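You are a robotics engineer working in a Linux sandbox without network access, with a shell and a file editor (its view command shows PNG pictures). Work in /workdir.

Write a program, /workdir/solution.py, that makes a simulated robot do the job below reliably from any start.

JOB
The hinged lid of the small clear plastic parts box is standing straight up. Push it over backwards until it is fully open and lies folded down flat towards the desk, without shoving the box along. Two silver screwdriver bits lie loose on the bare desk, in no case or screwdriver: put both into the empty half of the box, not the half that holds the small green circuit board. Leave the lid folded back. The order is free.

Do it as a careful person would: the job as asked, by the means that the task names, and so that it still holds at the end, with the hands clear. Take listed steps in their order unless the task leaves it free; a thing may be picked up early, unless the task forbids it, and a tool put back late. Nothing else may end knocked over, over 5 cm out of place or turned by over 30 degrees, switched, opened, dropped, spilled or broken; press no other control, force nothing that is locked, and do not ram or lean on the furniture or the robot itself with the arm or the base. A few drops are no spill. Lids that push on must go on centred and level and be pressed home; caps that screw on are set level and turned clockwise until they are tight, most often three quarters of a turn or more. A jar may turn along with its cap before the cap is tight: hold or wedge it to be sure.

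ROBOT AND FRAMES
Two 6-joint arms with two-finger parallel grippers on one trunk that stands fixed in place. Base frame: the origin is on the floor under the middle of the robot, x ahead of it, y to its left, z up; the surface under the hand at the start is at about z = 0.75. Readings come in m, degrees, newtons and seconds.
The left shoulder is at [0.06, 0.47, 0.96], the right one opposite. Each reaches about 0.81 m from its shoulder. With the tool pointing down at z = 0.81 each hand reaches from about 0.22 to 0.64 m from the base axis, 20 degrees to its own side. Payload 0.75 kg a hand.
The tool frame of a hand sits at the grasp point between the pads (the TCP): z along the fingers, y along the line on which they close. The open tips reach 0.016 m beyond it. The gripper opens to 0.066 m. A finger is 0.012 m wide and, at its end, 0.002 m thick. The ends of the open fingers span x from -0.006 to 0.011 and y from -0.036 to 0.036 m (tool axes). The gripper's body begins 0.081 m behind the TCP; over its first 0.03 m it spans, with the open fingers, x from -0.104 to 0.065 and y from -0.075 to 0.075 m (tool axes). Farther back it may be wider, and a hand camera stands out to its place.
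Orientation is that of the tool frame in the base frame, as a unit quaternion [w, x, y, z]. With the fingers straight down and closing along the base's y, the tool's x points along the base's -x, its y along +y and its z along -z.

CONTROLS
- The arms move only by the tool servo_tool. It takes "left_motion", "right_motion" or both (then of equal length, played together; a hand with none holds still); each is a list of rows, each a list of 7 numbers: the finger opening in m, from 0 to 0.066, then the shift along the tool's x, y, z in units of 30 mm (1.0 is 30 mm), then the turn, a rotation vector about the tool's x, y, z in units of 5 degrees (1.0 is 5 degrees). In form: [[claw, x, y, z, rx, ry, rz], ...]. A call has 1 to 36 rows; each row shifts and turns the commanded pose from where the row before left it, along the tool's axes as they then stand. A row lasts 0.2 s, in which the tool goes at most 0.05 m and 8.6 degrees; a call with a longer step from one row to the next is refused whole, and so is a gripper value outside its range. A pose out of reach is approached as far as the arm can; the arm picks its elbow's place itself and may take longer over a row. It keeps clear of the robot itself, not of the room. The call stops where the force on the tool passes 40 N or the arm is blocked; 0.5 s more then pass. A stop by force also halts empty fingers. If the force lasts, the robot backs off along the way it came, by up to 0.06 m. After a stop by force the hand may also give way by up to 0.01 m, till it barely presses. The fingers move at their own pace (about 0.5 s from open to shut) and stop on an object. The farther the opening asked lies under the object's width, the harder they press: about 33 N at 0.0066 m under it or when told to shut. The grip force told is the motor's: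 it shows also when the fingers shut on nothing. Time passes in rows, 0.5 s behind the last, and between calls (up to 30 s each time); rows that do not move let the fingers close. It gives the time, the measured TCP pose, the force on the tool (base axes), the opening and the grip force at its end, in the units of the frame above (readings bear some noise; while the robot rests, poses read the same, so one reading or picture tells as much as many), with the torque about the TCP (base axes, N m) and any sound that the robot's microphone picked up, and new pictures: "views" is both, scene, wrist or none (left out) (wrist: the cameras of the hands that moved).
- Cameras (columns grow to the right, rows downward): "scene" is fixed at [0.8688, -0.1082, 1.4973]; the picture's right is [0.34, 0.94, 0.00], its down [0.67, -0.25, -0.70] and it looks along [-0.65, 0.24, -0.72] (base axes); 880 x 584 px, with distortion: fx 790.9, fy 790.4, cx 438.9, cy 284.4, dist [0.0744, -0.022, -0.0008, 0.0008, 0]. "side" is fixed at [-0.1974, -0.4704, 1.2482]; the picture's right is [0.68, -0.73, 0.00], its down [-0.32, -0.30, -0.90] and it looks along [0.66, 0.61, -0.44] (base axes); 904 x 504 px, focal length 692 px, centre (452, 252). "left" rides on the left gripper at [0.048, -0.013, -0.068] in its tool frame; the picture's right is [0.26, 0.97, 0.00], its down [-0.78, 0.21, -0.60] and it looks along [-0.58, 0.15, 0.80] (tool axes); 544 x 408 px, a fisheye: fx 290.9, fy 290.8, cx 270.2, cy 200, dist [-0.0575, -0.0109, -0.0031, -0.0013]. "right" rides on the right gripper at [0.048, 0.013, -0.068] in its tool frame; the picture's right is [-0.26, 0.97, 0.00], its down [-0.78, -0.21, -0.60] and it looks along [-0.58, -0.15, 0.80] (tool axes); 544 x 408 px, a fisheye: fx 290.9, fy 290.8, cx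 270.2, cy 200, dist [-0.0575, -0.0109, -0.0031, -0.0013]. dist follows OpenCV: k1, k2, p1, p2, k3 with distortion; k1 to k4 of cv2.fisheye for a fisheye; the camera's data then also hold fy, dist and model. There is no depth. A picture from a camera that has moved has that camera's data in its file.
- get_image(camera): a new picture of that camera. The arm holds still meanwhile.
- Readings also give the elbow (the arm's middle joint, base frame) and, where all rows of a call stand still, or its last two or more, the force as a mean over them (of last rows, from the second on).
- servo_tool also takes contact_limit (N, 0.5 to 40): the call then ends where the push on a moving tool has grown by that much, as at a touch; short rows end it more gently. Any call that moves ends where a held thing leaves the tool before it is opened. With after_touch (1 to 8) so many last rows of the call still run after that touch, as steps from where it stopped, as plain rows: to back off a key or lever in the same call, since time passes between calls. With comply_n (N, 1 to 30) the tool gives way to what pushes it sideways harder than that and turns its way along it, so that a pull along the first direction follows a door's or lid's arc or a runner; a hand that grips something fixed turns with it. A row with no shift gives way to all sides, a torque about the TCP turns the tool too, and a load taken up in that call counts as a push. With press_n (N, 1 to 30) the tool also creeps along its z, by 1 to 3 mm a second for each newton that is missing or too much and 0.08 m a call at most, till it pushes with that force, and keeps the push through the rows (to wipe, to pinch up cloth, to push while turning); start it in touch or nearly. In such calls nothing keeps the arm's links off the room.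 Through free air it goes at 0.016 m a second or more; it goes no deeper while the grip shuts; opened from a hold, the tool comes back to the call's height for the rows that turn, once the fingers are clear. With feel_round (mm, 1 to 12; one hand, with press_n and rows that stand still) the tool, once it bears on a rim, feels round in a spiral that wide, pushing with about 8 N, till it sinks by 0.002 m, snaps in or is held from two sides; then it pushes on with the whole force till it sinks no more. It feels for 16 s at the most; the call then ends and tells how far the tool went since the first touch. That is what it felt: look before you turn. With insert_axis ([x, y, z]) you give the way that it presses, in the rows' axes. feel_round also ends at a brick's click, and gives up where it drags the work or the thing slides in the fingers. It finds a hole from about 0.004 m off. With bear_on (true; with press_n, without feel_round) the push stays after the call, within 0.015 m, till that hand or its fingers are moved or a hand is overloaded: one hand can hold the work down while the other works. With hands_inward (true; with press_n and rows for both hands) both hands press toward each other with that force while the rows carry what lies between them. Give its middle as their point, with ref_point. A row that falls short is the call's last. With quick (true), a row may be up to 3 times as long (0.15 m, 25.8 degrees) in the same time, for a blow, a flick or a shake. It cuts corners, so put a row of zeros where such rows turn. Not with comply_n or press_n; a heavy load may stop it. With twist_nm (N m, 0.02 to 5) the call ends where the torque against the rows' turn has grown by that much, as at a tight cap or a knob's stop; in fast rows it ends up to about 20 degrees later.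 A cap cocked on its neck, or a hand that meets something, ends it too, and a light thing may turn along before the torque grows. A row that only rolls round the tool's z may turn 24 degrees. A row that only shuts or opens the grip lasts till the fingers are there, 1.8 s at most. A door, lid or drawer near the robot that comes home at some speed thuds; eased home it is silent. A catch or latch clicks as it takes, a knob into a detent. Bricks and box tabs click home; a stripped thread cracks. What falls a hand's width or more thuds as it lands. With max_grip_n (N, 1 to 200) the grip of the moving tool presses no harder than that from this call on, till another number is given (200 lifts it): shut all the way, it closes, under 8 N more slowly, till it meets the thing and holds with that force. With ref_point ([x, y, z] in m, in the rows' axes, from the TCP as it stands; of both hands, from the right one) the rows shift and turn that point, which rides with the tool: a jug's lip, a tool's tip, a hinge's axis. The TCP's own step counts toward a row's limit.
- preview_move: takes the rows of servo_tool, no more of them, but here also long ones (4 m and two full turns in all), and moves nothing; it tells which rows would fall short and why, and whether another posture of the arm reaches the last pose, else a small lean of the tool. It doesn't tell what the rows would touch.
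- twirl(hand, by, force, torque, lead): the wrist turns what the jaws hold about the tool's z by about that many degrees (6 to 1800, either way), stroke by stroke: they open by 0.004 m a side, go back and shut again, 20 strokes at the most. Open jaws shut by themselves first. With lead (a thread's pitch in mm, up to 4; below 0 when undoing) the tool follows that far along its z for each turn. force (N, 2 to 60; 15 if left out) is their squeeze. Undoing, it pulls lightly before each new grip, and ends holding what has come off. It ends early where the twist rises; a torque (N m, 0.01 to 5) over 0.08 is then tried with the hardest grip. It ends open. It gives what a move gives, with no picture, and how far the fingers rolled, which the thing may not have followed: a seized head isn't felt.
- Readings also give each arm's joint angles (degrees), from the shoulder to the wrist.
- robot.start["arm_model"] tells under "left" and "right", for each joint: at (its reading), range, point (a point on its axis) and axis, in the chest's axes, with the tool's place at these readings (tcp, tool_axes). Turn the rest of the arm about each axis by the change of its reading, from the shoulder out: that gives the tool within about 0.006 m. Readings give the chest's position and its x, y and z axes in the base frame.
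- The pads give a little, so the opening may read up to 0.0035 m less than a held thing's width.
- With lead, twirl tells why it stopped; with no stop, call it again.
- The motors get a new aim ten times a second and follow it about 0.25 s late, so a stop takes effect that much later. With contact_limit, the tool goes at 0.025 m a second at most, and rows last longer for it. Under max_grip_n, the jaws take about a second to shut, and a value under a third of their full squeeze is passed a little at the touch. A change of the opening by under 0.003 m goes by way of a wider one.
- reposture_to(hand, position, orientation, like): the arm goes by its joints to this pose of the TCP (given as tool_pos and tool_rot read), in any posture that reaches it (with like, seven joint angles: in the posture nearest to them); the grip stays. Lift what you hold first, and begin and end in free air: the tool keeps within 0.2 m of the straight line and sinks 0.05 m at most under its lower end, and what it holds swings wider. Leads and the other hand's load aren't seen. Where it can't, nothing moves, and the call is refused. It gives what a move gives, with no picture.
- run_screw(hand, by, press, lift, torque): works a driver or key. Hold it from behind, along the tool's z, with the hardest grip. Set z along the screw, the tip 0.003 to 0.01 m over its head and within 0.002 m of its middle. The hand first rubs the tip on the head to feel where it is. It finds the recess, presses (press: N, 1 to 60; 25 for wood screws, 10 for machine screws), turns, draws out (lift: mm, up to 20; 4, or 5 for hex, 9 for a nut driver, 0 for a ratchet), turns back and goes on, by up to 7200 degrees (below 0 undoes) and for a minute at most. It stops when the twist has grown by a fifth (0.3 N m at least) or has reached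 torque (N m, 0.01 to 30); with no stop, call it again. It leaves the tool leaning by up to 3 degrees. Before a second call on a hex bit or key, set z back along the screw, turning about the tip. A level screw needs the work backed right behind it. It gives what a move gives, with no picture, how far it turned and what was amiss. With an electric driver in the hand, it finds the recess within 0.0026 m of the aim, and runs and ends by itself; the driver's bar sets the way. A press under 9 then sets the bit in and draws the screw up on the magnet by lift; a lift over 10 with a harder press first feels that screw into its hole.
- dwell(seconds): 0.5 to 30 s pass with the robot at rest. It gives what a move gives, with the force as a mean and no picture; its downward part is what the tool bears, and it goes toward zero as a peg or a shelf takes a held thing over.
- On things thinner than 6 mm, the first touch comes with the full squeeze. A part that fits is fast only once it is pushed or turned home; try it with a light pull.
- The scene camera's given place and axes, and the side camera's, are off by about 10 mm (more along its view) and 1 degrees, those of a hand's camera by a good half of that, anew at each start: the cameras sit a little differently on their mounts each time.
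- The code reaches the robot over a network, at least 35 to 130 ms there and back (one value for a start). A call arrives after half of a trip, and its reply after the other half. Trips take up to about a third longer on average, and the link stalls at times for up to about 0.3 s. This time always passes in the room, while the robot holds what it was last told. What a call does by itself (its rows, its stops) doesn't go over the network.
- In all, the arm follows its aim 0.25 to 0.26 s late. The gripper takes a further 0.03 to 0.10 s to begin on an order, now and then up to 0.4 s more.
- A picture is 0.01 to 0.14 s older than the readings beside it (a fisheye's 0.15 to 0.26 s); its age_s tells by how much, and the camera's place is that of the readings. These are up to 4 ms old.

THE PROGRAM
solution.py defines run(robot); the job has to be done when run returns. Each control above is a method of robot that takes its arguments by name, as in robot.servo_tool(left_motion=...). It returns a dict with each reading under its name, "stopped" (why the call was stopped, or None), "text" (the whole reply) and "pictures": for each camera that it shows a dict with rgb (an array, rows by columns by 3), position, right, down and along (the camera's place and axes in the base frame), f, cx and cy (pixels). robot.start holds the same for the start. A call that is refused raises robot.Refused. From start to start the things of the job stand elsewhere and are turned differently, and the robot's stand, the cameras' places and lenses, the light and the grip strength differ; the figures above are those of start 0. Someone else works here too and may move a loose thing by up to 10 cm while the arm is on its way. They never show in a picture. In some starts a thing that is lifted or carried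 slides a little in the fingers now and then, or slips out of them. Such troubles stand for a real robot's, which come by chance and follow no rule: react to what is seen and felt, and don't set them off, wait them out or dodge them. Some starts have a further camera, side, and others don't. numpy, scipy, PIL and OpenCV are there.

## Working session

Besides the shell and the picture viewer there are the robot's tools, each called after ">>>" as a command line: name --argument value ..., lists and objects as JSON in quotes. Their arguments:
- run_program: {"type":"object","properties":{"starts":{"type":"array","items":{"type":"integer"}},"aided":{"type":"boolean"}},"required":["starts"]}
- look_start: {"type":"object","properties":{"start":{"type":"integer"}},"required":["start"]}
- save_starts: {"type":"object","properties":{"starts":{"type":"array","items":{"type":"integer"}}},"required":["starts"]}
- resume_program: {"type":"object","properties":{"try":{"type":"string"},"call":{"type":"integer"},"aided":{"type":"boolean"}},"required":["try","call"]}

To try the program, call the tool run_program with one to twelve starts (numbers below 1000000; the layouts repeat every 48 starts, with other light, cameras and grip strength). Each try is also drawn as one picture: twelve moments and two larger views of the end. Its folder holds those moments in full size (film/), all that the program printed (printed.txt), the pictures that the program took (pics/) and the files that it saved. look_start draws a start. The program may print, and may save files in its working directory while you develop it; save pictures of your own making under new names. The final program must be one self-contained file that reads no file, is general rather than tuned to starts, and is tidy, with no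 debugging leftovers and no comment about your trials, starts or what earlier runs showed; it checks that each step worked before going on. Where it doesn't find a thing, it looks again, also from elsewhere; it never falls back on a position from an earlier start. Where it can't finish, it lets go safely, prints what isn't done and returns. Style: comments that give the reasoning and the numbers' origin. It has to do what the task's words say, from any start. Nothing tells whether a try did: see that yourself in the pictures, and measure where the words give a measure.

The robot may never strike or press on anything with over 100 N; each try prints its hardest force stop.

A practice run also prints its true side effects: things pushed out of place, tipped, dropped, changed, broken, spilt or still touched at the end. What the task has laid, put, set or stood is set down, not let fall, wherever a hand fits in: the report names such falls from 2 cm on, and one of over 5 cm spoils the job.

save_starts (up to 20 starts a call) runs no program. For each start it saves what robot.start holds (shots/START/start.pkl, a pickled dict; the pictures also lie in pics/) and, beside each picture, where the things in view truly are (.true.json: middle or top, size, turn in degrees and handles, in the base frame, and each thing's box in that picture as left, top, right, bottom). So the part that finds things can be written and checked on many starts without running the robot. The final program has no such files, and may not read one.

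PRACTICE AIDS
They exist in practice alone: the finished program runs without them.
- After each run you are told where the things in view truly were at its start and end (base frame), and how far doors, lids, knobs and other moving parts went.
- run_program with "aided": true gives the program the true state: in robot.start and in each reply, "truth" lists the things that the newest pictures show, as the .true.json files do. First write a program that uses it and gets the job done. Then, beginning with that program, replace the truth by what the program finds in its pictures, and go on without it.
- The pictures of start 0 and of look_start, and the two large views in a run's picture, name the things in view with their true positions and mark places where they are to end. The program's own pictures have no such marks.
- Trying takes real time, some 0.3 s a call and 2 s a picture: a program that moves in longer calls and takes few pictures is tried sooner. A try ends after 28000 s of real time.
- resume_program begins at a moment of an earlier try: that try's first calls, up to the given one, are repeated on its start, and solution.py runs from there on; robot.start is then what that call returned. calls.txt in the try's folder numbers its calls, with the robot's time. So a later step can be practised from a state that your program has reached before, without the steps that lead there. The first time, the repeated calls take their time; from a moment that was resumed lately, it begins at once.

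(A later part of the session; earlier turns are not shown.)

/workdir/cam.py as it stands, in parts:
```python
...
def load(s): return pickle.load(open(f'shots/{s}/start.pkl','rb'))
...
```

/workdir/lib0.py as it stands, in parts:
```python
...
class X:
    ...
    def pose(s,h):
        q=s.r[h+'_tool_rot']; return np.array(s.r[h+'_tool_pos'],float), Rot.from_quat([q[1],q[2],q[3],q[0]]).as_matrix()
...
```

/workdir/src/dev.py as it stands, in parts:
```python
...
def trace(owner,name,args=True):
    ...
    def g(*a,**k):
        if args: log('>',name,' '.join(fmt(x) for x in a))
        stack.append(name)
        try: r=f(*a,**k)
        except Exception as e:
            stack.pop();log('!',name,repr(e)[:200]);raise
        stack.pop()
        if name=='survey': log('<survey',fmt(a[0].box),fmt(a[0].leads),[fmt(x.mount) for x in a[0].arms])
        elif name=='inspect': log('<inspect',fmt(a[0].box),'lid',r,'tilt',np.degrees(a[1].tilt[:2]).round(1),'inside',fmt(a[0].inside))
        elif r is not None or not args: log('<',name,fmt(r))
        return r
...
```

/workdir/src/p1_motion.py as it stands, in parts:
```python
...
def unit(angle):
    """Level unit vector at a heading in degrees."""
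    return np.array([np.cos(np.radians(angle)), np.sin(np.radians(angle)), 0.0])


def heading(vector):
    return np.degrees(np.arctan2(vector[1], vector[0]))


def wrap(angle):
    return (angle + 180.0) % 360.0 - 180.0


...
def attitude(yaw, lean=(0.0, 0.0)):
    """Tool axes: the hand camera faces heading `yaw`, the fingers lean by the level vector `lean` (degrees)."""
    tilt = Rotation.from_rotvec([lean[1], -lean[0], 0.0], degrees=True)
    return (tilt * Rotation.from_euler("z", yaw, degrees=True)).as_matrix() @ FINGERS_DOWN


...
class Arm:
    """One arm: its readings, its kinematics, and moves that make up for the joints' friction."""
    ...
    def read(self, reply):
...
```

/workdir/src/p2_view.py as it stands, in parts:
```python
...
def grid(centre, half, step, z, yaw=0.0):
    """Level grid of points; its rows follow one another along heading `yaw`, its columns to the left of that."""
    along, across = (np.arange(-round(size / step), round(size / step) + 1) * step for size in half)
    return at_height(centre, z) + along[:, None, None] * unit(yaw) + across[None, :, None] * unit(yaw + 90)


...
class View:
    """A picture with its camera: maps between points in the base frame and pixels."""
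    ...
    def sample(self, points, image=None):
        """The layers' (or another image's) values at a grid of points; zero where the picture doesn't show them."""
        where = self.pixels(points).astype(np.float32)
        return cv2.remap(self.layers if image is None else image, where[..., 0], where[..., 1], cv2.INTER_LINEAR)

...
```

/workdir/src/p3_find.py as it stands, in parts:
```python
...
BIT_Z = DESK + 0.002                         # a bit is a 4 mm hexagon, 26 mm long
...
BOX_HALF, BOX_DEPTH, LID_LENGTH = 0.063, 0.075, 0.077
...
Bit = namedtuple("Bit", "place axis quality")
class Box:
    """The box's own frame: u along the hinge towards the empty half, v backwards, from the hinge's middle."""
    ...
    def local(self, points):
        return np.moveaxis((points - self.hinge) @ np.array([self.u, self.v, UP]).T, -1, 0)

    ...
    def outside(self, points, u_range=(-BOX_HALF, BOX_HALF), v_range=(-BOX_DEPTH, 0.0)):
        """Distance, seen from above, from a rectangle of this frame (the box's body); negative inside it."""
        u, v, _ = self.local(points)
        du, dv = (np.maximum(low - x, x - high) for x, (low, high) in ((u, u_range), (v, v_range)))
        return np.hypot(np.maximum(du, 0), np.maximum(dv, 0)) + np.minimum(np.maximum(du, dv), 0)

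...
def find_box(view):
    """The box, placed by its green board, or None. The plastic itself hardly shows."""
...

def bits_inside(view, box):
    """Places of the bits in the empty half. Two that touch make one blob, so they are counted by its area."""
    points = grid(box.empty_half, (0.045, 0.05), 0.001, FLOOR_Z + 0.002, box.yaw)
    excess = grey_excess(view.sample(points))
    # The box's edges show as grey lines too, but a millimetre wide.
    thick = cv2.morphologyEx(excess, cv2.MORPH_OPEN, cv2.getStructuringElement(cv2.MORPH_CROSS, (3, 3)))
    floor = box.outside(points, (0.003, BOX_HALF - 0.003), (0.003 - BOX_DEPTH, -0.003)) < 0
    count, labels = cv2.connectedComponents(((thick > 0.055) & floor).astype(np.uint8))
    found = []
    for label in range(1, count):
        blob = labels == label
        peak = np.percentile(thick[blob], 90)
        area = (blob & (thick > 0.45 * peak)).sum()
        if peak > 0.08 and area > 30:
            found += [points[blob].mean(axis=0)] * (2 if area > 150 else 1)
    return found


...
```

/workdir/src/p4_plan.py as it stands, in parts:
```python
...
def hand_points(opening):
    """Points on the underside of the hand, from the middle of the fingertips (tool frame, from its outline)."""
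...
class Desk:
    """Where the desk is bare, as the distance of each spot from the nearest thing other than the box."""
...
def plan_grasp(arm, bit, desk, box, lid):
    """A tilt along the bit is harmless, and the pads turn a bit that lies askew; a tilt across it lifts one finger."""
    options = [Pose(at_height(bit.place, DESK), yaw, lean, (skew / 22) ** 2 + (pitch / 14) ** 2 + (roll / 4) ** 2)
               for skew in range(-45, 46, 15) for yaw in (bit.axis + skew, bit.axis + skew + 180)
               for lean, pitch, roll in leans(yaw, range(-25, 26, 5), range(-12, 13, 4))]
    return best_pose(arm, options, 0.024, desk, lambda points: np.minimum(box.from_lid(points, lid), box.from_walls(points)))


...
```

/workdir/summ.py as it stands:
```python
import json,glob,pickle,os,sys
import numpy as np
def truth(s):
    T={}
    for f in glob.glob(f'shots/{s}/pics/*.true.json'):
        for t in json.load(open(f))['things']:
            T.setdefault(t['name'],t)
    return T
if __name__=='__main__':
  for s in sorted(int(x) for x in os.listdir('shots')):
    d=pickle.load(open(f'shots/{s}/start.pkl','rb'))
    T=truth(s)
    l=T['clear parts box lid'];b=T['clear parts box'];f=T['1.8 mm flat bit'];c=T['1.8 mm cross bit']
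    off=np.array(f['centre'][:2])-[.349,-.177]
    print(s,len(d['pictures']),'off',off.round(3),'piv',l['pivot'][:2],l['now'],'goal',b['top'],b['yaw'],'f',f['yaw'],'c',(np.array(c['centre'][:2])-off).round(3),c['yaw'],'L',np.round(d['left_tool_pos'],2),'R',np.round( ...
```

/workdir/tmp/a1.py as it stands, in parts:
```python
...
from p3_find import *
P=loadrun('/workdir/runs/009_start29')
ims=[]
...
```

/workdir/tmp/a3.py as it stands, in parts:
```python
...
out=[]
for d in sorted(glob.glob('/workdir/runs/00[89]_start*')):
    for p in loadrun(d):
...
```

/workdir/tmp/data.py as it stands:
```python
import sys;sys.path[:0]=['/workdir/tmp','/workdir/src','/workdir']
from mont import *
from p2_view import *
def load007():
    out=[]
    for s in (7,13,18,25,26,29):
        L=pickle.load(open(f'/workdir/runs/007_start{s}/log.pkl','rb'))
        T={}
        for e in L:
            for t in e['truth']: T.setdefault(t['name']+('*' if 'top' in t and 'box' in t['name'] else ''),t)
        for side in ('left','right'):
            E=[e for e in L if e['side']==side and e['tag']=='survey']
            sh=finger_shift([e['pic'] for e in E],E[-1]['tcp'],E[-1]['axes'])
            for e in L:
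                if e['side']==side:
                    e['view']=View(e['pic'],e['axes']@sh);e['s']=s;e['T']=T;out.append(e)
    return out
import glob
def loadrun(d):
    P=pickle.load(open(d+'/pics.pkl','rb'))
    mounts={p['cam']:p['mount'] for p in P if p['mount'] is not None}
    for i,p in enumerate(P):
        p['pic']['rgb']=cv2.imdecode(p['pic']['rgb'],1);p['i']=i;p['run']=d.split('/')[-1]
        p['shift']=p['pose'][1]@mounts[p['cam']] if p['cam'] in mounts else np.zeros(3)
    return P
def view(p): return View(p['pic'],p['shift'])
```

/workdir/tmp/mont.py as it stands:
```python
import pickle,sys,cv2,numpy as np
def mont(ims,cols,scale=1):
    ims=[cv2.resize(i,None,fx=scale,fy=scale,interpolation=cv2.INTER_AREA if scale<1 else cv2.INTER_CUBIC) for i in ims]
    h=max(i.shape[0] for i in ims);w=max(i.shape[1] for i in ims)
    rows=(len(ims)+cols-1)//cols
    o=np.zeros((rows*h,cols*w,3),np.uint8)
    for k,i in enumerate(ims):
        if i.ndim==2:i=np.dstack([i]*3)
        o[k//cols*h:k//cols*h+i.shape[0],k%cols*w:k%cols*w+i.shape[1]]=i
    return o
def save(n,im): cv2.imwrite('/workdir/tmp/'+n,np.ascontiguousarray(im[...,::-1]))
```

View /workdir/tmp/a.png

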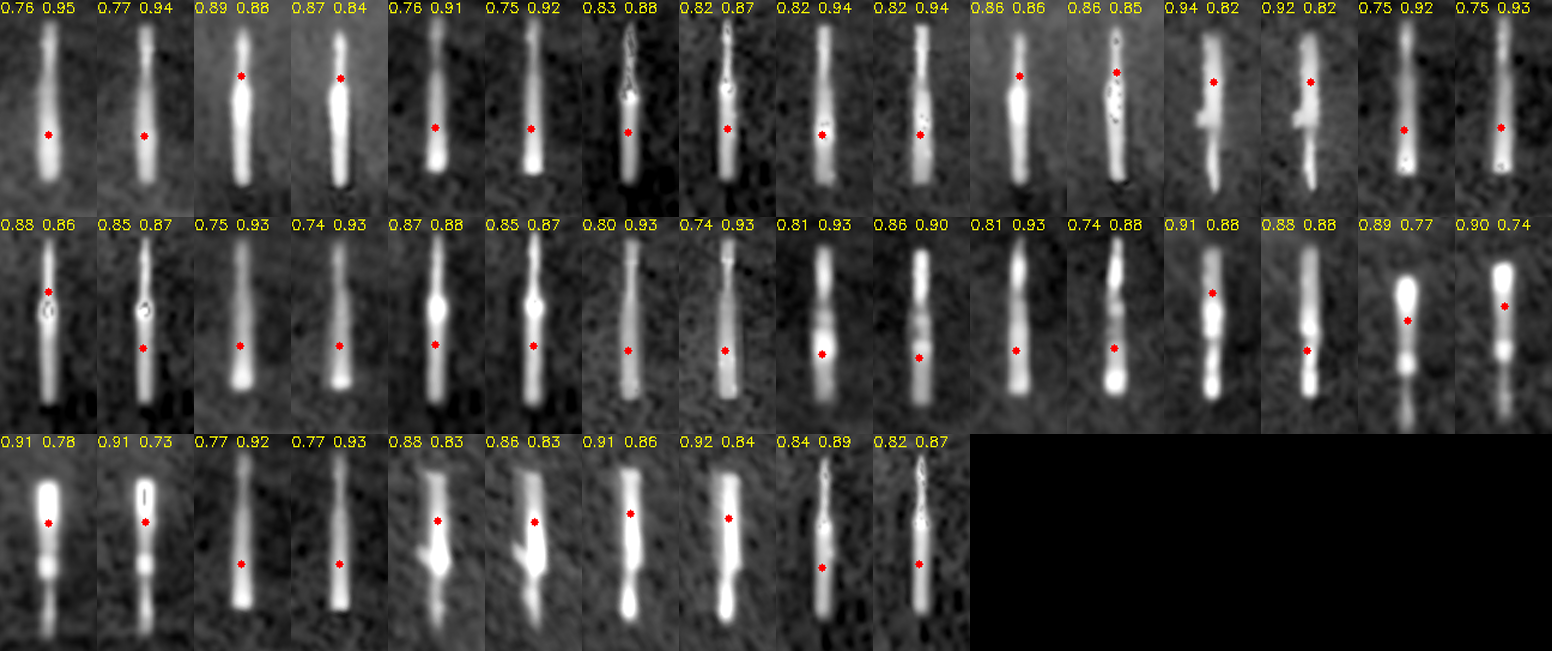

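```bash
cd /workdir; cat > tmp/a5.py <<'E'
from data import *
from p3_find import *
out=[o for o in pickle.load(open('close.pkl','rb')) if o['bit']]
flip={12,13,28,29,30,31,32,33,36,37,38,39}
for pic,sh,bit,tip,axes in pickle.load(open('/workdir/runs/013_start37/p.pkl','rb')):
    out.append(dict(pic=pic,shift=sh,bit=bit,yaw=-40,name='f'))
ims=[]
for n,o in enumerate(out):
    v=View(o['pic'],o['shift']);place,axis,q=o['bit']
    if abs(wrap(axis-o['yaw']-90))>90: axis+=180
    if n in flip: axis+=180
    g=grid(place,(.018,.006),.00025,BIT_Z,axis)
    lin=(v.sample(g,v.rgb)/255)**2.2
    L=v.sample(g)
    grey=L[...,0];flank=np.r_[0:8,-8:0]
    ge=grey-np.median(grey[:,flank])
    ratio=np.median((lin[...,0]/lin[...,2])[:,flank])
    k=ratio*np.exp(-2.2*min(np.percentile(ge,97)*1.15,.45))
    ch=lin[...,0]-k*lin[...,2]
    fl=cv2.GaussianBlur(ch[:,flank].mean(axis=1,keepdims=True),(0,0),6)
    cov=np.clip(1-ch/fl,0,1)
    # extents
    prof=ge[:,18:31].max(axis=1);on=np.flatnonzero(prof>.3*np.percentile(prof,75));mid=(on[0]+on[-1])//2
    def wid(im,a,b):
        p=im[mid+a:mid+b].mean(axis=0);return p[8:-8].sum()/p.max()*.25,p[8:-8].sum()*.25
    gen=np.clip(ge/np.maximum(ge[:,14:35].max(axis=1,keepdims=True),.03),0,1)
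    r=[]
    for im in (cov,gen):
        a,b=wid(im,-36,-14),wid(im,14,36);r+=[b[0]-a[0],b[1]-a[1]]
    print(n,o['name'][0],'len %.0f'%((on[-1]-on[0])/4),np.round(r,1),end=' | ' if n%2==0 else '\n')
    ims.append(np.hstack([(cov*255).astype(np.uint8),(gen*255).astype(np.uint8)]))
save('a.png',mont(ims,15,1))
E
cd tmp; python a5.py
```

```text
0 f len 27 [-0.5  0.8  1.5  1.5] | 1 f len 27 [-0.1  0.6  1.4  1.4]
2 c len 26 [ 0.3  0.4 -0.2 -0.2] | 3 c len 26 [ 0.2  0.5 -0.3 -0.3]
4 f len 27 [1.  1.4 0.7 0.7] | 5 f len 26 [0.7 1.2 0.7 0.7]
6 c len 26 [0.6 0.5 0.3 0.4] | 7 c len 26 [0.3 0.3 0.9 0.9]
8 f len 27 [ 0.1 -0.2  1.   1. ] | 9 f len 26 [ 0.6 -0.2  1.1  1. ]
10 c len 25 [ 0.6  0.6 -0.2 -0.2] | 11 c len 26 [ 0.7  0.7 -0.1 -0.2]
12 f len 26 [0.2 0.4 0.9 0.9] | 13 f len 26 [0.  0.1 0.9 0.9]
14 f len 26 [0.4 0.9 0.7 0.7] | 15 f len 27 [0.4 0.8 0.8 0.8]
16 c len 27 [0.9 0.5 0.4 0.4] | 17 c len 28 [0.5 0.3 0.5 0.6]
18 f len 26 [0.2 1.  0.6 0.6] | 19 f len 25 [0.9 1.5 0.9 0.9]
20 c len 28 [0.4 0.1 0.4 0.4] | 21 c len 29 [0.4 0.3 0.5 0.6]
22 f len 27 [ 0.3 -0.   1.3  1.3] | 23 f len 27 [0.6 1.2 1.5 1.5]
24 f len 26 [ 0.8 -0.2  1.2  1.2] | 25 f len 26 [ 0.8 -1.6  0.9  0.9]
26 f len 26 [-0.6 -0.9  0.9  0.9] | 27 f len 27 [ 0.5 -2.2  1.1  1.1]
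28 f len 26 [ 1.  -1.2  0.8  0.8] | 29 f len 25 [ 1.1 -1.7  0.7  0.7]
30 f len 26 [0.1 0.9 1.1 1.1] | 31 f len 26 [-0.1  0.7  0.7  0.8]
32 f len 26 [-0.2  1.6  1.9  1.9] | 33 f len 26 [-0.2  0.7  1.4  1.3]
34 f len 26 [0.8 1.6 0.8 0.8] | 35 f len 26 [0.9 1.4 0.8 0.8]
36 f len 26 [-0.5 -0.3  0.3  0.3] | 37 f len 25 [-1.  -0.9  0.5  0.5]
38 f len 26 [-0.5  0.1  0.6  0.7] | 39 f len 25 [0.4 0.6 0.9 0.9]
40 c len 27 [0.5 0.3 0.7 0.7] | 41 c len 26 [0.3 0.2 0.5 0.6]
42 f len 26 [ 0.1 -0.6  0.7  0.7] | 43 f len 25 [-0.3 -1.3  0.8  0.8]
44 f len 24 [-0.1 -1.1  0.8  0.8] | 45 f len 25 [ 0.5 -0.5  0.8  0.8]
46 f len 24 [-0.2 -1.2  1.3  1.3] | 47 f len 25 [ 0.7 -1.4  1.3  1.2]
48 f len 25 [-0.1 -1.4  1.2  1.1] | 49 f len 24 [-0.3 -1.6  1.   1. ]
50 f len 26 [-0.8 -0.3  1.1  1.1] | 51 f len 27 [-0.7  0.8  1.2  1.3]
52 f len 25 [ 0.9 -1.7  1.1  1.1] | 53 f len 25 [ 1.4 -1.7  1.   1. ]
54 f len 26 [ 0.4 -0.5  1.   1. ] | 55 f len 25 [-1.2 -0.2  0.7  0.8]
56 f len 26 [0.9 0.1 1.  0.8] | 57 f len 26 [ 0.4 -0.5  1.   1. ]
```

View /workdir/tmp/a.png

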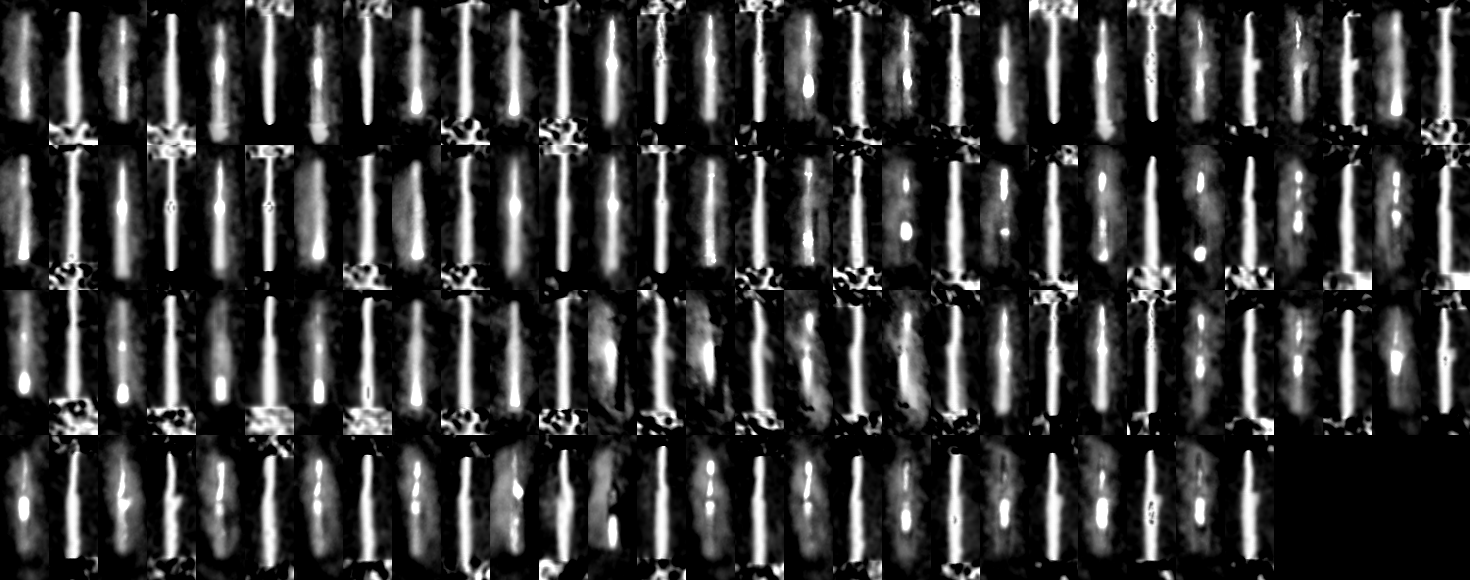

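```bash
cd /workdir; cat > tmp/a6.py <<'E'
from data import *
from p3_find import *
out=[o for o in pickle.load(open('close.pkl','rb')) if o['bit']]
flip={12,13,28,29,30,31,32,33,36,37,38,39}
for pic,sh,bit,tip,axes in pickle.load(open('/workdir/runs/013_start37/p.pkl','rb')):
    out.append(dict(pic=pic,shift=sh,bit=bit,yaw=-40,name='f'))
R=[]
for n,o in enumerate(out):
    v=View(o['pic'],o['shift']);place,axis,q=o['bit']
    if abs(wrap(axis-o['yaw']-90))>90: axis+=180
    if n in flip: axis+=180
    g=grid(place,(.02,.006),.00025,BIT_Z,axis)
    rgb=v.sample(g,v.rgb);L=v.sample(g);flank=np.r_[0:8,-8:0]
    ge=L[...,0]-np.median(L[...,0][:,flank])
    prof=ge[:,18:31].max(axis=1);prof=np.minimum(prof/np.percentile(prof,60),1)
    mid=np.convolve(prof,np.ones(104),'same').argmax()
    lg=np.log(rgb+6);warm=lg[...,0]-lg[...,2];r=[]
    off=(np.arange(48)-23.5)*.25
    for im in (warm,lg[...,1],np.dstack([warm*3,lg[...,1]]),rgb):
      for pw in (2,3):
        w=[]
        for rows in (np.s_[mid-40:mid-14],np.s_[mid+14:mid+40]):
            d=np.diff(cv2.GaussianBlur(im[rows],(1,9),2),axis=1);d=np.abs(d) if d.ndim==2 else np.linalg.norm(d,axis=2)
            d=d[:,10:-10];d=(d/d.max(axis=1,keepdims=True))**pw;e=d.mean(axis=0);e=np.maximum(e-np.percentile(e,15),0);x=off[10:-10];c=(e*x).sum()/e.sum()
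            w.append(2*(e*np.abs(x-c)).sum()/e.sum())
        r.append(w[1]-w[0])
    R.append(r)
R=np.array(R);np.set_printoptions(linewidth=200,suppress=True)
print((R<0).sum(0),(R<.2).sum(0),R.mean(0).round(2),R.std(0).round(2))
for n in np.flatnonzero(R[:,[1,5]].min(1)<.3): print(n,R[n].round(1))
E
cd tmp; python a6.py
```

```text
[0 0 1 1 0 0 3 2] [0 0 5 4 0 0 6 6] [0.94 0.91 1.19 1.15 1.   0.97 1.13 1.14] [0.26 0.31 0.96 0.98 0.25 0.28 0.87 0.91]
39 [ 0.6  0.3 -1.  -1.1  0.5  0.4 -0.   0.1]
43 [0.5 0.3 0.4 0.1 0.6 0.4 0.7 0.5]
49 [0.4 0.3 0.6 0.5 0.6 0.6 0.8 0.7]
```

```bash
cd /workdir
cat > tmp/a7.py <<'E'
from data import *
import os;os.chdir('/workdir')
import p1_motion;p1_motion.REACH=.575
from p4_plan import *
import p4_plan;p4_plan.REACH=.575
from summ import truth
class Rb: pass
class Flat:
    def __init__(s,off): s.off=off
    def risk(s,p):
        q=p-np.r_[s.off,0];d=np.maximum(np.maximum(np.abs(q[:,0]-.385)-.075,q[:,1]+.245),q[:,2]-.842)
        s.d=d.min();return 100*(s.d<.008)
for s in range(48):
    T=truth(s);l=T['clear parts box lid'];b=T['clear parts box'];f=T['1.8 mm flat bit']
    yaw=b['yaw'];h=np.array(l['pivot']);box=Box(h-.031*unit(yaw)-.038*unit(yaw+90),yaw)
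    c=np.array(f['centre']);u,v,_=box.local(c)
    o=box.outside(c,v_range=(0,LID_LENGTH));ob=box.outside(c)
    if min(o,ob)>.045: continue
    r=Rb();r.start=pickle.load(open(f'shots/{s}/start.pkl','rb'));arm=Arm(r,'right');D=Flat(c[:2]-[.349,-.177])
    P=[plan_grasp(arm,Bit(c,30.,1),D,box,a) for a in (95,170)]
    print(s,'u%.0f v%.0f lid%.0f body%.0f ax%.0f'%(u*1e3,v*1e3,o*1e3,ob*1e3,wrap(2*(30-yaw))/2),[p and 'yaw%.0f lean%s c%.1f'%(wrap(p.yaw),np.round(p.lean),p.cost) for p in P])
print(T['soldering station'],[ (k,T[k]) for k in T if 'lamp' in k])
E
cd tmp; python a7.py; grep -E 'plan_grasp|swing_lid|plan_stop' ../runs/009_start1/dev.txt ../runs/009_start2/dev.txt | cut -c8-150
```

```text
1 u45 v30 lid-18 body30 ax28 ['yaw75 lean[ 6. 24.] c107.5', None]
2 u78 v69 lid15 body70 ax8 ['yaw45 lean[16. -1.] c18.0', 'yaw45 lean[ 3. -3.] c7.4']
4 u-86 v51 lid23 body56 ax71 ['yaw45 lean[16. -1.] c16.4', 'yaw-15 lean[-24.   6.] c107.7']
5 u73 v95 lid21 body96 ax28 ['yaw-105 lean[ 0. -0.] c4.4', 'yaw45 lean[ 3. -3.] c1.5']
8 u-43 v92 lid15 body92 ax65 ['yaw-120 lean[ 3. -2.] c5.0', 'yaw-105 lean[-8.  2.] c14.7']
9 u19 v58 lid-19 body58 ax44 ['yaw45 lean[14. 14.] c103.5', 'yaw165 lean[ 3. 12.] c121.8']
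10 u49 v70 lid-7 body70 ax9 ['yaw60 lean[10. 17.] c103.9', 'yaw-105 lean[10. 23.] c113.6']
11 u-88 v34 lid25 body42 ax-78 ['yaw45 lean[16. -1.] c17.3', 'yaw-105 lean[-12.   3.] c21.2']
16 u80 v112 lid39 body114 ax28 ['yaw30 lean[ 2. -3.] c2.4', 'yaw45 lean[-7. -7.] c1.2']
21 u106 v64 lid43 body77 ax0 ['yaw30 lean[ 8. -4.] c8.0', 'yaw30 lean[ 2. -3.] c1.0']
24 u95 v89 lid34 body94 ax22 ['yaw-105 lean[ 0. -0.] c4.5', 'yaw45 lean[-7. -7.] c1.0']
31 u-29 v87 lid10 body87 ax46 ['yaw-105 lean[5. 4.] c5.9', 'yaw-105 lean[ 6. 24.] c109.1']
36 u-18 v90 lid13 body90 ax61 ['yaw-120 lean[ 3. -2.] c5.5', 'yaw-120 lean[13. 22.] c105.4']
37 u72 v41 lid9 body42 ax34 ['yaw45 lean[16. -1.] c14.6', 'yaw165 lean[13. -8.] c14.3']
38 u-43 v-117 lid117 body42 ax37 ['yaw-165 lean[ 1. -4.] c2.2', 'yaw45 lean[ 3. -3.] c2.1']
40 u-4 v58 lid-19 body58 ax55 ['yaw45 lean[14. 14.] c103.2', 'yaw-180 lean[-5. 12.] c120.0']
43 u-38 v73 lid-4 body73 ax46 ['yaw45 lean[14. 14.] c102.5', None]
44 u107 v73 lid44 body85 ax12 ['yaw-105 lean[5. 4.] c5.9', 'yaw30 lean[ 2. -3.] c1.0']
45 u-46 v76 lid-1 body76 ax51 ['yaw-105 lean[5. 4.] c14.1', None]
/009_start1/dev.txt:  52.5    < plan_grasp Pose([0.3536 -0.1830 0.7500] yaw76 lean[-0. 16.] c49.9)
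/009_start1/dev.txt:  52.5    < plan_grasp Pose([0.3536 -0.1830 0.7500] yaw61 lean[-3.  2.] c16.8)
/009_start1/dev.txt:  52.5    > swing_lid  right 60.000
/009_start1/dev.txt:  84.8     < plan_grasp Pose([0.3514 -0.1827 0.7500] yaw60 lean[-3.  2.] c17.6)
/009_start1/dev.txt:  84.8     < plan_grasp Pose([0.3514 -0.1827 0.7500] yaw60 lean[-3.  2.] c17.6)
/009_start1/dev.txt: 102.9   < plan_stopover Pose([0.5300 -0.1400 0.7530] yaw35 lean[  7. -10.] c1.2)
/009_start1/dev.txt: 163.4  > swing_lid  right 170.000
/009_start1/dev.txt: 195.5    < plan_grasp Pose([0.5549 0.2423 0.7500] yaw100 lean[-0.  0.] c12.3)
/009_start1/dev.txt: 294.6    < plan_grasp Pose([0.5368 -0.1437 0.7500] yaw36 lean[ 2. -3.] c6.5)
/009_start2/dev.txt:  48.5    < plan_grasp Pose([0.3015 -0.1750 0.7500] yaw60 lean[-1.  6.] c37.5)
/009_start2/dev.txt:  48.5    < plan_grasp Pose([0.3015 -0.1750 0.7500] yaw-165 lean[-9. -6.] c7.3)
/009_start2/dev.txt:  48.5    > swing_lid  right 60.000
/009_start2/dev.txt:  78.7     < plan_grasp Pose([0.3014 -0.1760 0.7500] yaw-166 lean[-9. -6.] c7.7)
/009_start2/dev.txt:  99.2   < plan_stopover Pose([0.4900 -0.0650 0.7530] yaw43 lean[ 8. -4.] c0.7)
/009_start2/dev.txt: 127.5  > swing_lid  right 170.000
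/009_start2/dev.txt: 162.5    < plan_grasp Pose([0.5085 0.2463 0.7500] yaw-110 lean[-5. -3.] c3.5)Traceback (most recent call last):
  File "/workdir/tmp/a7.py", line 22, in <module>
    print(T['soldering station'],[ (k,T[k]) for k in T if 'lamp' in k])
          ~^^^^^^^^^^^^^^^^^^^^^
KeyError: 'soldering station'
```

```bash
cd /workdir; python - <<'E'
import json,glob,numpy as np
from summ import truth
seen={}
for s in range(48):
    T=truth(s);off=np.array(T['1.8 mm flat bit']['centre'][:2])-[.349,-.177]
    for k,t in T.items():
        if 'centre' in t and 'size' in t and k not in seen and ('station' in k or 'lamp' in k or 'parts box' in k or 'iron' in k or 'spool' in k or 'keyboard' in k or 'drone' in k or 'tray' in k or 'mat' in k):
            seen[k]=1;print(k,(np.array(t['centre'])-np.r_[off,0]).round(3),t['size'],t.get('yaw'),t.get('foot_top_z'))
E
cat > tmp/a8.py <<'E'
from data import *
P=loadrun('/workdir/runs/009_start1')
print([(p['i'],p['stack'][-1]) for p in P[12:30]])
save('a.png',mont([P[i]['pic']['rgb'] for i in (12,16,19,24,25,26)],3))
E
cd tmp; python a8.py
```

```text
drone top cover [0.411 0.213 0.766] [0.078, 0.128, 0.014] 97.0 [0.758, 0.773]
soldering station [ 0.385 -0.3    0.796] [0.11, 0.12, 0.092] 90.0 [0.75, 0.842]
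soldering iron [ 0.578 -0.223  0.787] [0.014, 0.178, 0.014] -90.0 [0.779, 0.794]
soldering iron stand [ 0.571 -0.222  0.777] [0.052, 0.188, 0.055] -90.0 [0.75, 0.805]
soldering station plug [ 0.422 -0.51   0.835] [0.036, 0.04, 0.043] -180.0 [0.815, 0.855]
camera drone [0.387 0.344 0.789] [0.071, 0.14, 0.04] -87.0 [0.769, 0.81]
[(12, 'inspect'), (13, 'inspect'), (14, 'inspect'), (15, 'inspect'), (16, 'see_bit'), (17, 'inspect'), (18, 'inspect'), (19, 'inspect'), (20, 'inspect'), (21, 'inspect'), (22, 'inspect'), (23, 'see_bit'), (24, 'see_bit'), (25, 'see_bit'), (26, 'see_bit'), (27, 'survey'), (28, 'survey'), (29, 'survey')]
```

View /workdir/tmp/a.png

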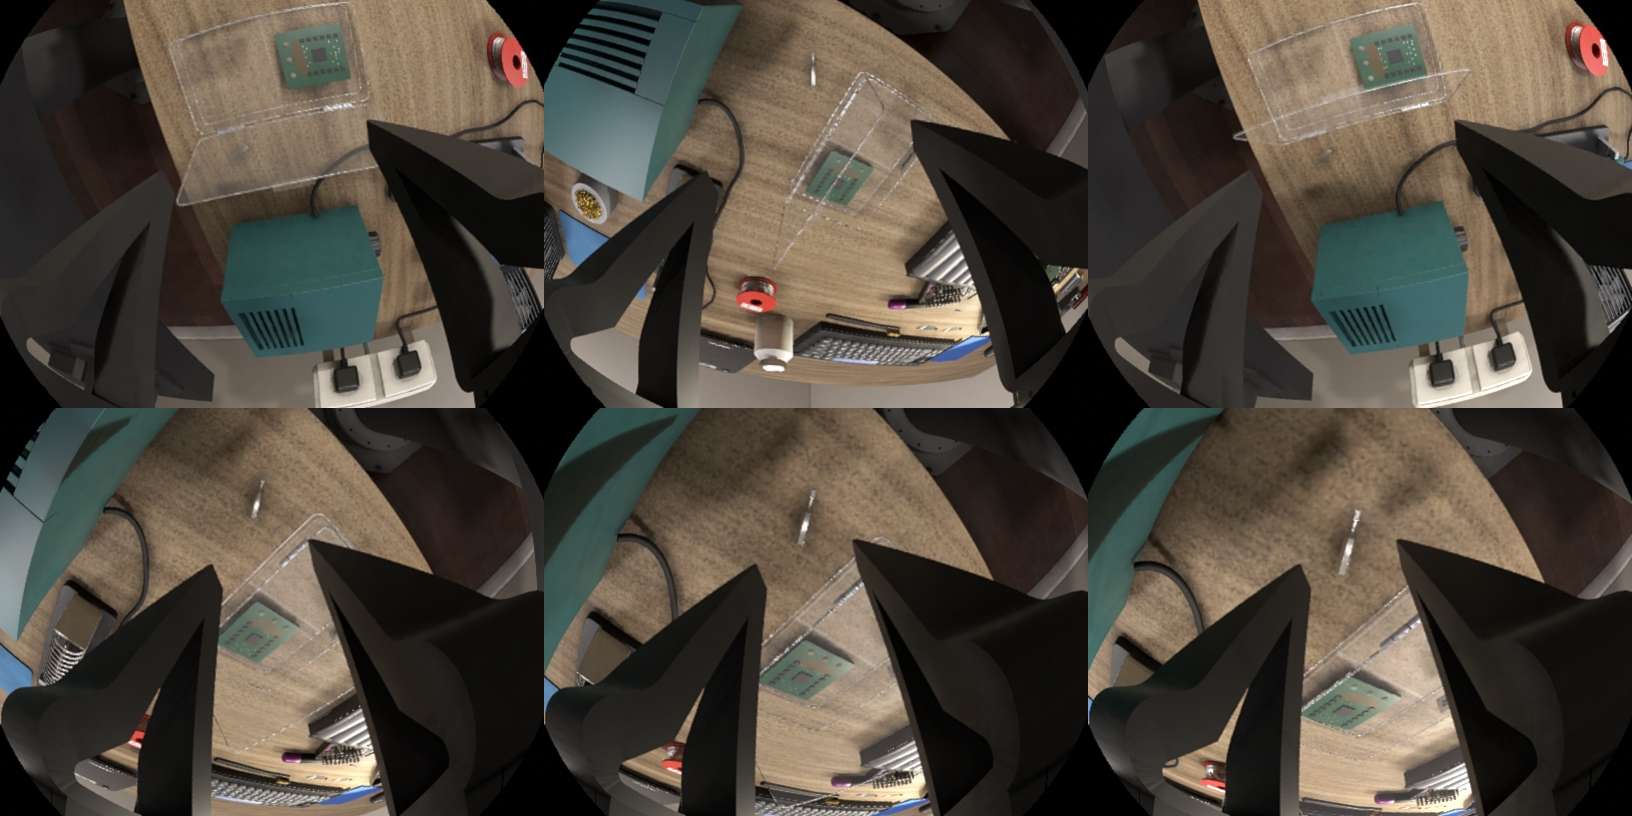

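```bash
cd /workdir; cat > tmp/a7.py <<'E'
from data import *
import os,copy;os.chdir('/workdir')
import p1_motion;p1_motion.REACH=.575
from p4_plan import *
import p4_plan;p4_plan.REACH=.575
from summ import truth
class Rb: pass
P=loadrun('/workdir/runs/009_start29')[:12];V=[view(p) for p in P]
D0=Desk(V,[b for v in V if (b:=find_box(v))][-1]);off0=np.array([.05,-.05])
def station(pose,off):
    q=pose.tip+hand_points(.024)@attitude(pose.yaw,pose.lean).T-np.r_[off,0]
    d=np.stack([np.abs(q[:,0]-.385)-.06,q[:,1]+.245,q[:,2]-.842],1);return np.linalg.norm(np.maximum(d,0),axis=1).min()+min(d.max(1).min(),0)
for s in range(48):
    T=truth(s);l=T['clear parts box lid'];b=T['clear parts box'];f=T['1.8 mm flat bit']
    yaw=b['yaw'];h=np.array(l['pivot']);box=Box(h-.031*unit(yaw)-.038*unit(yaw+90),yaw)
    c=np.array(f['centre']);u,v,_=box.local(c);off=c[:2]-[.349,-.177]
    o=box.outside(c,v_range=(0,LID_LENGTH));ob=box.outside(c)
    if min(o,ob)>.045 and s not in (7,13,25,29): continue
    r=Rb();r.start=pickle.load(open(f'shots/{s}/start.pkl','rb'));arm=Arm(r,'right');D=copy.copy(D0);D.points=D0.points+np.r_[off-off0,0]
    P=[plan_grasp(arm,Bit(c,30.,1),D,box,a) for a in ((95,75,60) if o<.035 else (170,))]
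    print(s,'u%.0f v%.0f'%(u*1e3,v*1e3),[p and 'y%.0f l%s c%.0f st%.0f'%(wrap(p.yaw),np.round(p.lean),p.cost,1e3*station(p,off)) for p in P])
save('a.png',cv2.resize(np.clip(D0.gaps*2500+100,0,255).astype(np.uint8)[::-1,::-1],None,fx=4,fy=4)[...,None].repeat(3,2))
E
cd tmp; python a7.py
```

```text
1 u45 v30 ['y75 l[ 0. 16.] c71 st-21', 'y75 l[1. 5.] c41 st-8', 'y75 l[-1. -5.] c26 st6']
2 u78 v69 ['y45 l[4. 4.] c38 st2', 'y-105 l[-9. -3.] c14 st19', 'y-165 l[-4. -5.] c8 st11']
4 u-86 v51 ['y60 l[-3.  2.] c33 st-4', 'y45 l[-6. -1.] c22 st2', 'y-165 l[ 1. -4.] c13 st10']
5 u73 v95 ['y-105 l[-5. -4.] c13 st21', 'y-165 l[-4. -5.] c9 st11', 'y30 l[-11. -11.] c6 st16']
7 u5 v-120 ['y-150 l[-7. -8.] c6 st15']
8 u-43 v92 ['y-120 l[ 0. -0.] c16 st5', 'y-165 l[-4. -5.] c8 st11', 'y-120 l[-11. -11.] c6 st20']
9 u19 v58 ['y75 l[1. 5.] c42 st-8', 'y75 l[0. 0.] c33 st-1', 'y-150 l[ 0. -0.] c13 st5']
10 u49 v70 ['y-105 l[-10.   8.] c39 st2', 'y-105 l[-9. -3.] c13 st19', 'y-165 l[-9. -6.] c9 st11']
11 u-88 v34 ['y45 l[4. 4.] c38 st2', 'y15 l[0. 0.] c25 st5', 'y-180 l[-0. -4.] c14 st10']
13 u45 v-171 ['y45 l[-18. -18.] c4 st26']
16 u80 v112 ['y60 l[-13. -15.] c6 st25']
21 u106 v64 ['y-165 l[-4. -5.] c7 st11']
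24 u95 v89 ['y-105 l[-5. -4.] c12 st21', 'y-180 l[-0. -4.] c9 st10', 'y30 l[-11. -11.] c7 st16']
25 u96 v-156 ['y45 l[-14. -14.] c4 st21']
29 u-79 v-153 ['y45 l[-14. -14.] c4 st21']
31 u-29 v87 ['y-105 l[-4.  1.] c17 st13', 'y-105 l[-5. -4.] c10 st21', 'y-165 l[-4. -5.] c7 st11']
36 u-18 v90 ['y-120 l[ 0. -0.] c16 st5', 'y-165 l[ 1. -4.] c8 st10', 'y-120 l[-11. -11.] c6 st20']
37 u72 v41 ['y45 l[10.  4.] c49 st2', 'y60 l[0. 0.] c31 st-1', 'y-165 l[ 6. -3.] c21 st7']
38 u-43 v-117 ['y-165 l[ 1. -4.] c9 st10']
40 u-4 v58 ['y60 l[3. 4.] c39 st-7', 'y45 l[0. 0.] c26 st5', 'y-150 l[ 0. -0.] c13 st5']
43 u-38 v73 ['y60 l[3. 4.] c40 st-7', 'y-105 l[-4.  1.] c14 st13', 'y-165 l[ 1. -4.] c9 st10']
44 u107 v73 ['y30 l[-11. -11.] c5 st16']
45 u-46 v76 ['y-105 l[-3.  6.] c31 st5', 'y-105 l[-4.  1.] c13 st13', 'y-165 l[ 1. -4.] c8 st10']
```

View /workdir/tmp/a.png

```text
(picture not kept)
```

```bash
cd /workdir
python - <<'E'
s=open('src/p3_find.py').read()
new='''def trace_bit(view, bit):
    """Finds a bit again from close by, within 8 mm of where it was. Returns it and its thick end, or (None, 0).

    Only 15 mm of a bit are hexagon; the fingers can't hold the 2 mm neck. Glints make the neck look as grey
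    as the shank, so the ends are told by how far apart their two edges lie: the shank's about 1 mm more.
    The thick end is given as that difference in mm, positive if it lies along the bit's heading.
    """
    step = 0.00025
    bar = cv2.GaussianBlur(np.pad(np.ones((105, 13), np.float32), 12), (0, 0), 2.0)
    fits = []
    for axis in bit.axis + np.arange(-12, 13, 3):
        points = grid(bit.place, (0.024, 0.0125), step, bit.place[2], axis)
        grey = view.sample(points)[..., 0]
        excess = np.clip(grey - np.median(grey), 0.0, 0.2)
        _, score, _, (column, row) = cv2.minMaxLoc(cv2.matchTemplate(excess, bar, cv2.TM_CCOEFF_NORMED))
        fits.append(Bit(points[row + bar.shape[0] // 2, column + bar.shape[1] // 2], axis, score))
    bit = max(fits, key=lambda fit: fit.quality)
    if bit.quality < 0.6:
        return None, 0.0
    red, _, blue = np.log(view.sample(grid(bit.place, (0.01, 0.0035), step, bit.place[2], bit.axis), view.rgb) + 6.0).T
    widths = []
    for end in (np.s_[:, :26], np.s_[:, -26:]):
        edges = np.diff(cv2.GaussianBlur((red - blue)[end], (9, 1), 2.0), axis=0) ** 2
        edges = (edges / (edges.max(axis=0) + 1e-12)).mean(axis=1)
        edges, across = np.maximum(edges - np.percentile(edges, 15), 1e-6), np.arange(len(edges)) * step * 1000
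        widths.append(2 * np.average(np.abs(across - np.average(across, weights=edges)), weights=edges))
    return bit, widths[1] - widths[0]


def bits_inside('''
s=s.replace('def bits_inside(',new,1)
open('src/p3_find.py','w').write(s)
E
cat > tmp/a6.py <<'E'
from data import *
from p3_find import *
out=[o for o in pickle.load(open('close.pkl','rb')) if o['bit']]
flip={12,13,28,29,30,31,32,33,36,37,38,39}
for pic,sh,bit,tip,axes in pickle.load(open('/workdir/runs/013_start37/p.pkl','rb')):
    out.append(dict(pic=pic,shift=sh,bit=bit,yaw=-40,name='f'))
R=[];ims=[];rng=np.random.default_rng(0);N=[]
for n,o in enumerate(out):
    v=View(o['pic'],o['shift']);place,axis,q=o['bit']
    if abs(wrap(axis-o['yaw']-90))>90: axis+=180
    if n in flip: axis+=180
    b,t=trace_bit(v,Bit(place+np.r_[rng.uniform(-.004,.004,2),0],axis+rng.uniform(-5,5),1))
    R.append((b.quality,t,(b.place-place)@unit(axis)*1e3))
    im=v.sample(grid(b.place,(.018,.006),.00025,BIT_Z,b.axis),v.rgb).astype(np.uint8);im[[20,72,124],:8]=(255,0,0);ims.append(im)
    for d in (-.03,.03):
        b,t=trace_bit(v,Bit(place+d*unit(axis+90),axis,1));N.append(b.quality if b else 0)
R=np.array(R);np.set_printoptions(linewidth=200,suppress=True)
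print(R.min(0),R.mean(0),R.max(0),np.sort(R[:,1])[:6],np.sort(N)[-8:])
save('a.png',mont(ims,20,1.5))
for d in sorted(glob.glob('/workdir/runs/00[89]_start*')):
    L=open(d+'/dev.txt').read().split('\n');t=None;r=[]
    for l in L:
        w=l.split()
        if len(w)>4 and w[1]=='pic' and w[3]=='lid': t=w[4]
        if len(w)>2 and w[1]=='<inspect': r.append('%s>%s'%(t,w[w.index('lid')+1]))
    print(d[-10:],*sorted(set(r)))
E
cd tmp; python a6.py
```

```text
[ 0.85104489  0.40917902 -3.02973318] [ 0.92092543  0.93562957 -0.70558313] [0.9670468  1.50392505 0.61783913] [0.40917902 0.45734992 0.48922616 0.49634205 0.57437434 0.60215301] [0 0 0 0 0 0 0 0]Traceback (most recent call last):
  File "/workdir/tmp/a6.py", line 25, in <module>
    if len(w)>2 and w[1]=='<inspect': r.append('%s>%s'%(t,w[w.index('lid')+1]))
                                                            ~~~~~~~^^^^^^^
ValueError: 'lid' is not in list
```

View /workdir/tmp/a.png

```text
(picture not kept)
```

```bash
cd /workdir; python - <<'E'
import glob
for d in sorted(glob.glob('/workdir/runs/009_start*')):
    L=open(d+'/dev.txt').read().split('\n');t=None;r=[]
    for l in L:
        w=l.split()
        if len(w)>4 and w[1]=='pic' and w[3]=='lid': t=w[4]
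        if len(w)>2 and w[1]=='<inspect': r.append('%s>%s'%(t,w[w.index('lid')+1]))
    print(d[-10:],*sorted(set(r)))
E
grep -c trace_bit src/p3_find.py; grep -B12 'same place twice' runs/009_start1/dev.txt | head -16 | cut -c1-150
```

```text
009_start1 170.0>172.0 170.0>176.0 60.1>60.0 60.1>62.0 94.8>94.0
009_start2 170.0>172.0 170.0>174.0 62.2>62.0 94.8>94.0
09_start25 170.0>172.0 170.0>174.0 94.8>94.0 94.8>98.0
09_start29 169.9>172.0 170.0>170.0 170.0>172.0 94.8>92.0 94.8>94.0
09_start37 148.2>124.0 148.2>130.0 148.2>132.0 148.2>134.0 58.9>58.0 58.9>60.0 94.8>92.0
009_start7 170.0>170.0 170.0>172.0 94.0>92.0 94.0>94.0
1
 240.5    > box_from_afar 
 240.5     pic 51 lid 170.0 [0.392, -0.147, 0.773] -179.0 f [0.534, -0.138, 0.752] c [0.368, -0.12, 0.754]
 240.5    < box_from_afar Box([0.4041 -0.1380] -178)
 243.0    . l [0.4036 -0.1078 0.8876] w0.0658 [14.6, -25.4, -3.3]  
 243.0    pic 52 lid 170.0 [0.392, -0.147, 0.773] -179.0 f [0.534, -0.138, 0.752] c [0.368, -0.12, 0.754]
 243.0    > box_from_afar 
 243.0     pic 53 lid 170.0 [0.392, -0.147, 0.773] -179.0 f [0.534, -0.138, 0.752] c [0.368, -0.12, 0.754]
 243.0    < box_from_afar Box([0.4046 -0.1381] -178)
 245.6    . l [0.4043 -0.1041 0.8835] w0.0658 [-5.6, 7.4, 1.3]  
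 245.6    pic 54 lid 170.0 [0.392, -0.147, 0.773] -179.0 f [0.534, -0.138, 0.752] c [0.368, -0.12, 0.754]
 247.4    . l [0.4033 -0.1026 0.9456] w0.0658 [7.2, -13.4, -4.0]  
 247.4    pic 55 lid 170.0 [0.392, -0.147, 0.773] -179.0 f [0.534, -0.138, 0.752] c [0.368, -0.12, 0.754]
 247.4   ! inspect Trouble("the box doesn't show in the same place twice")
 247.4  ! fetch Trouble("the box doesn't show in the same place twice")
```

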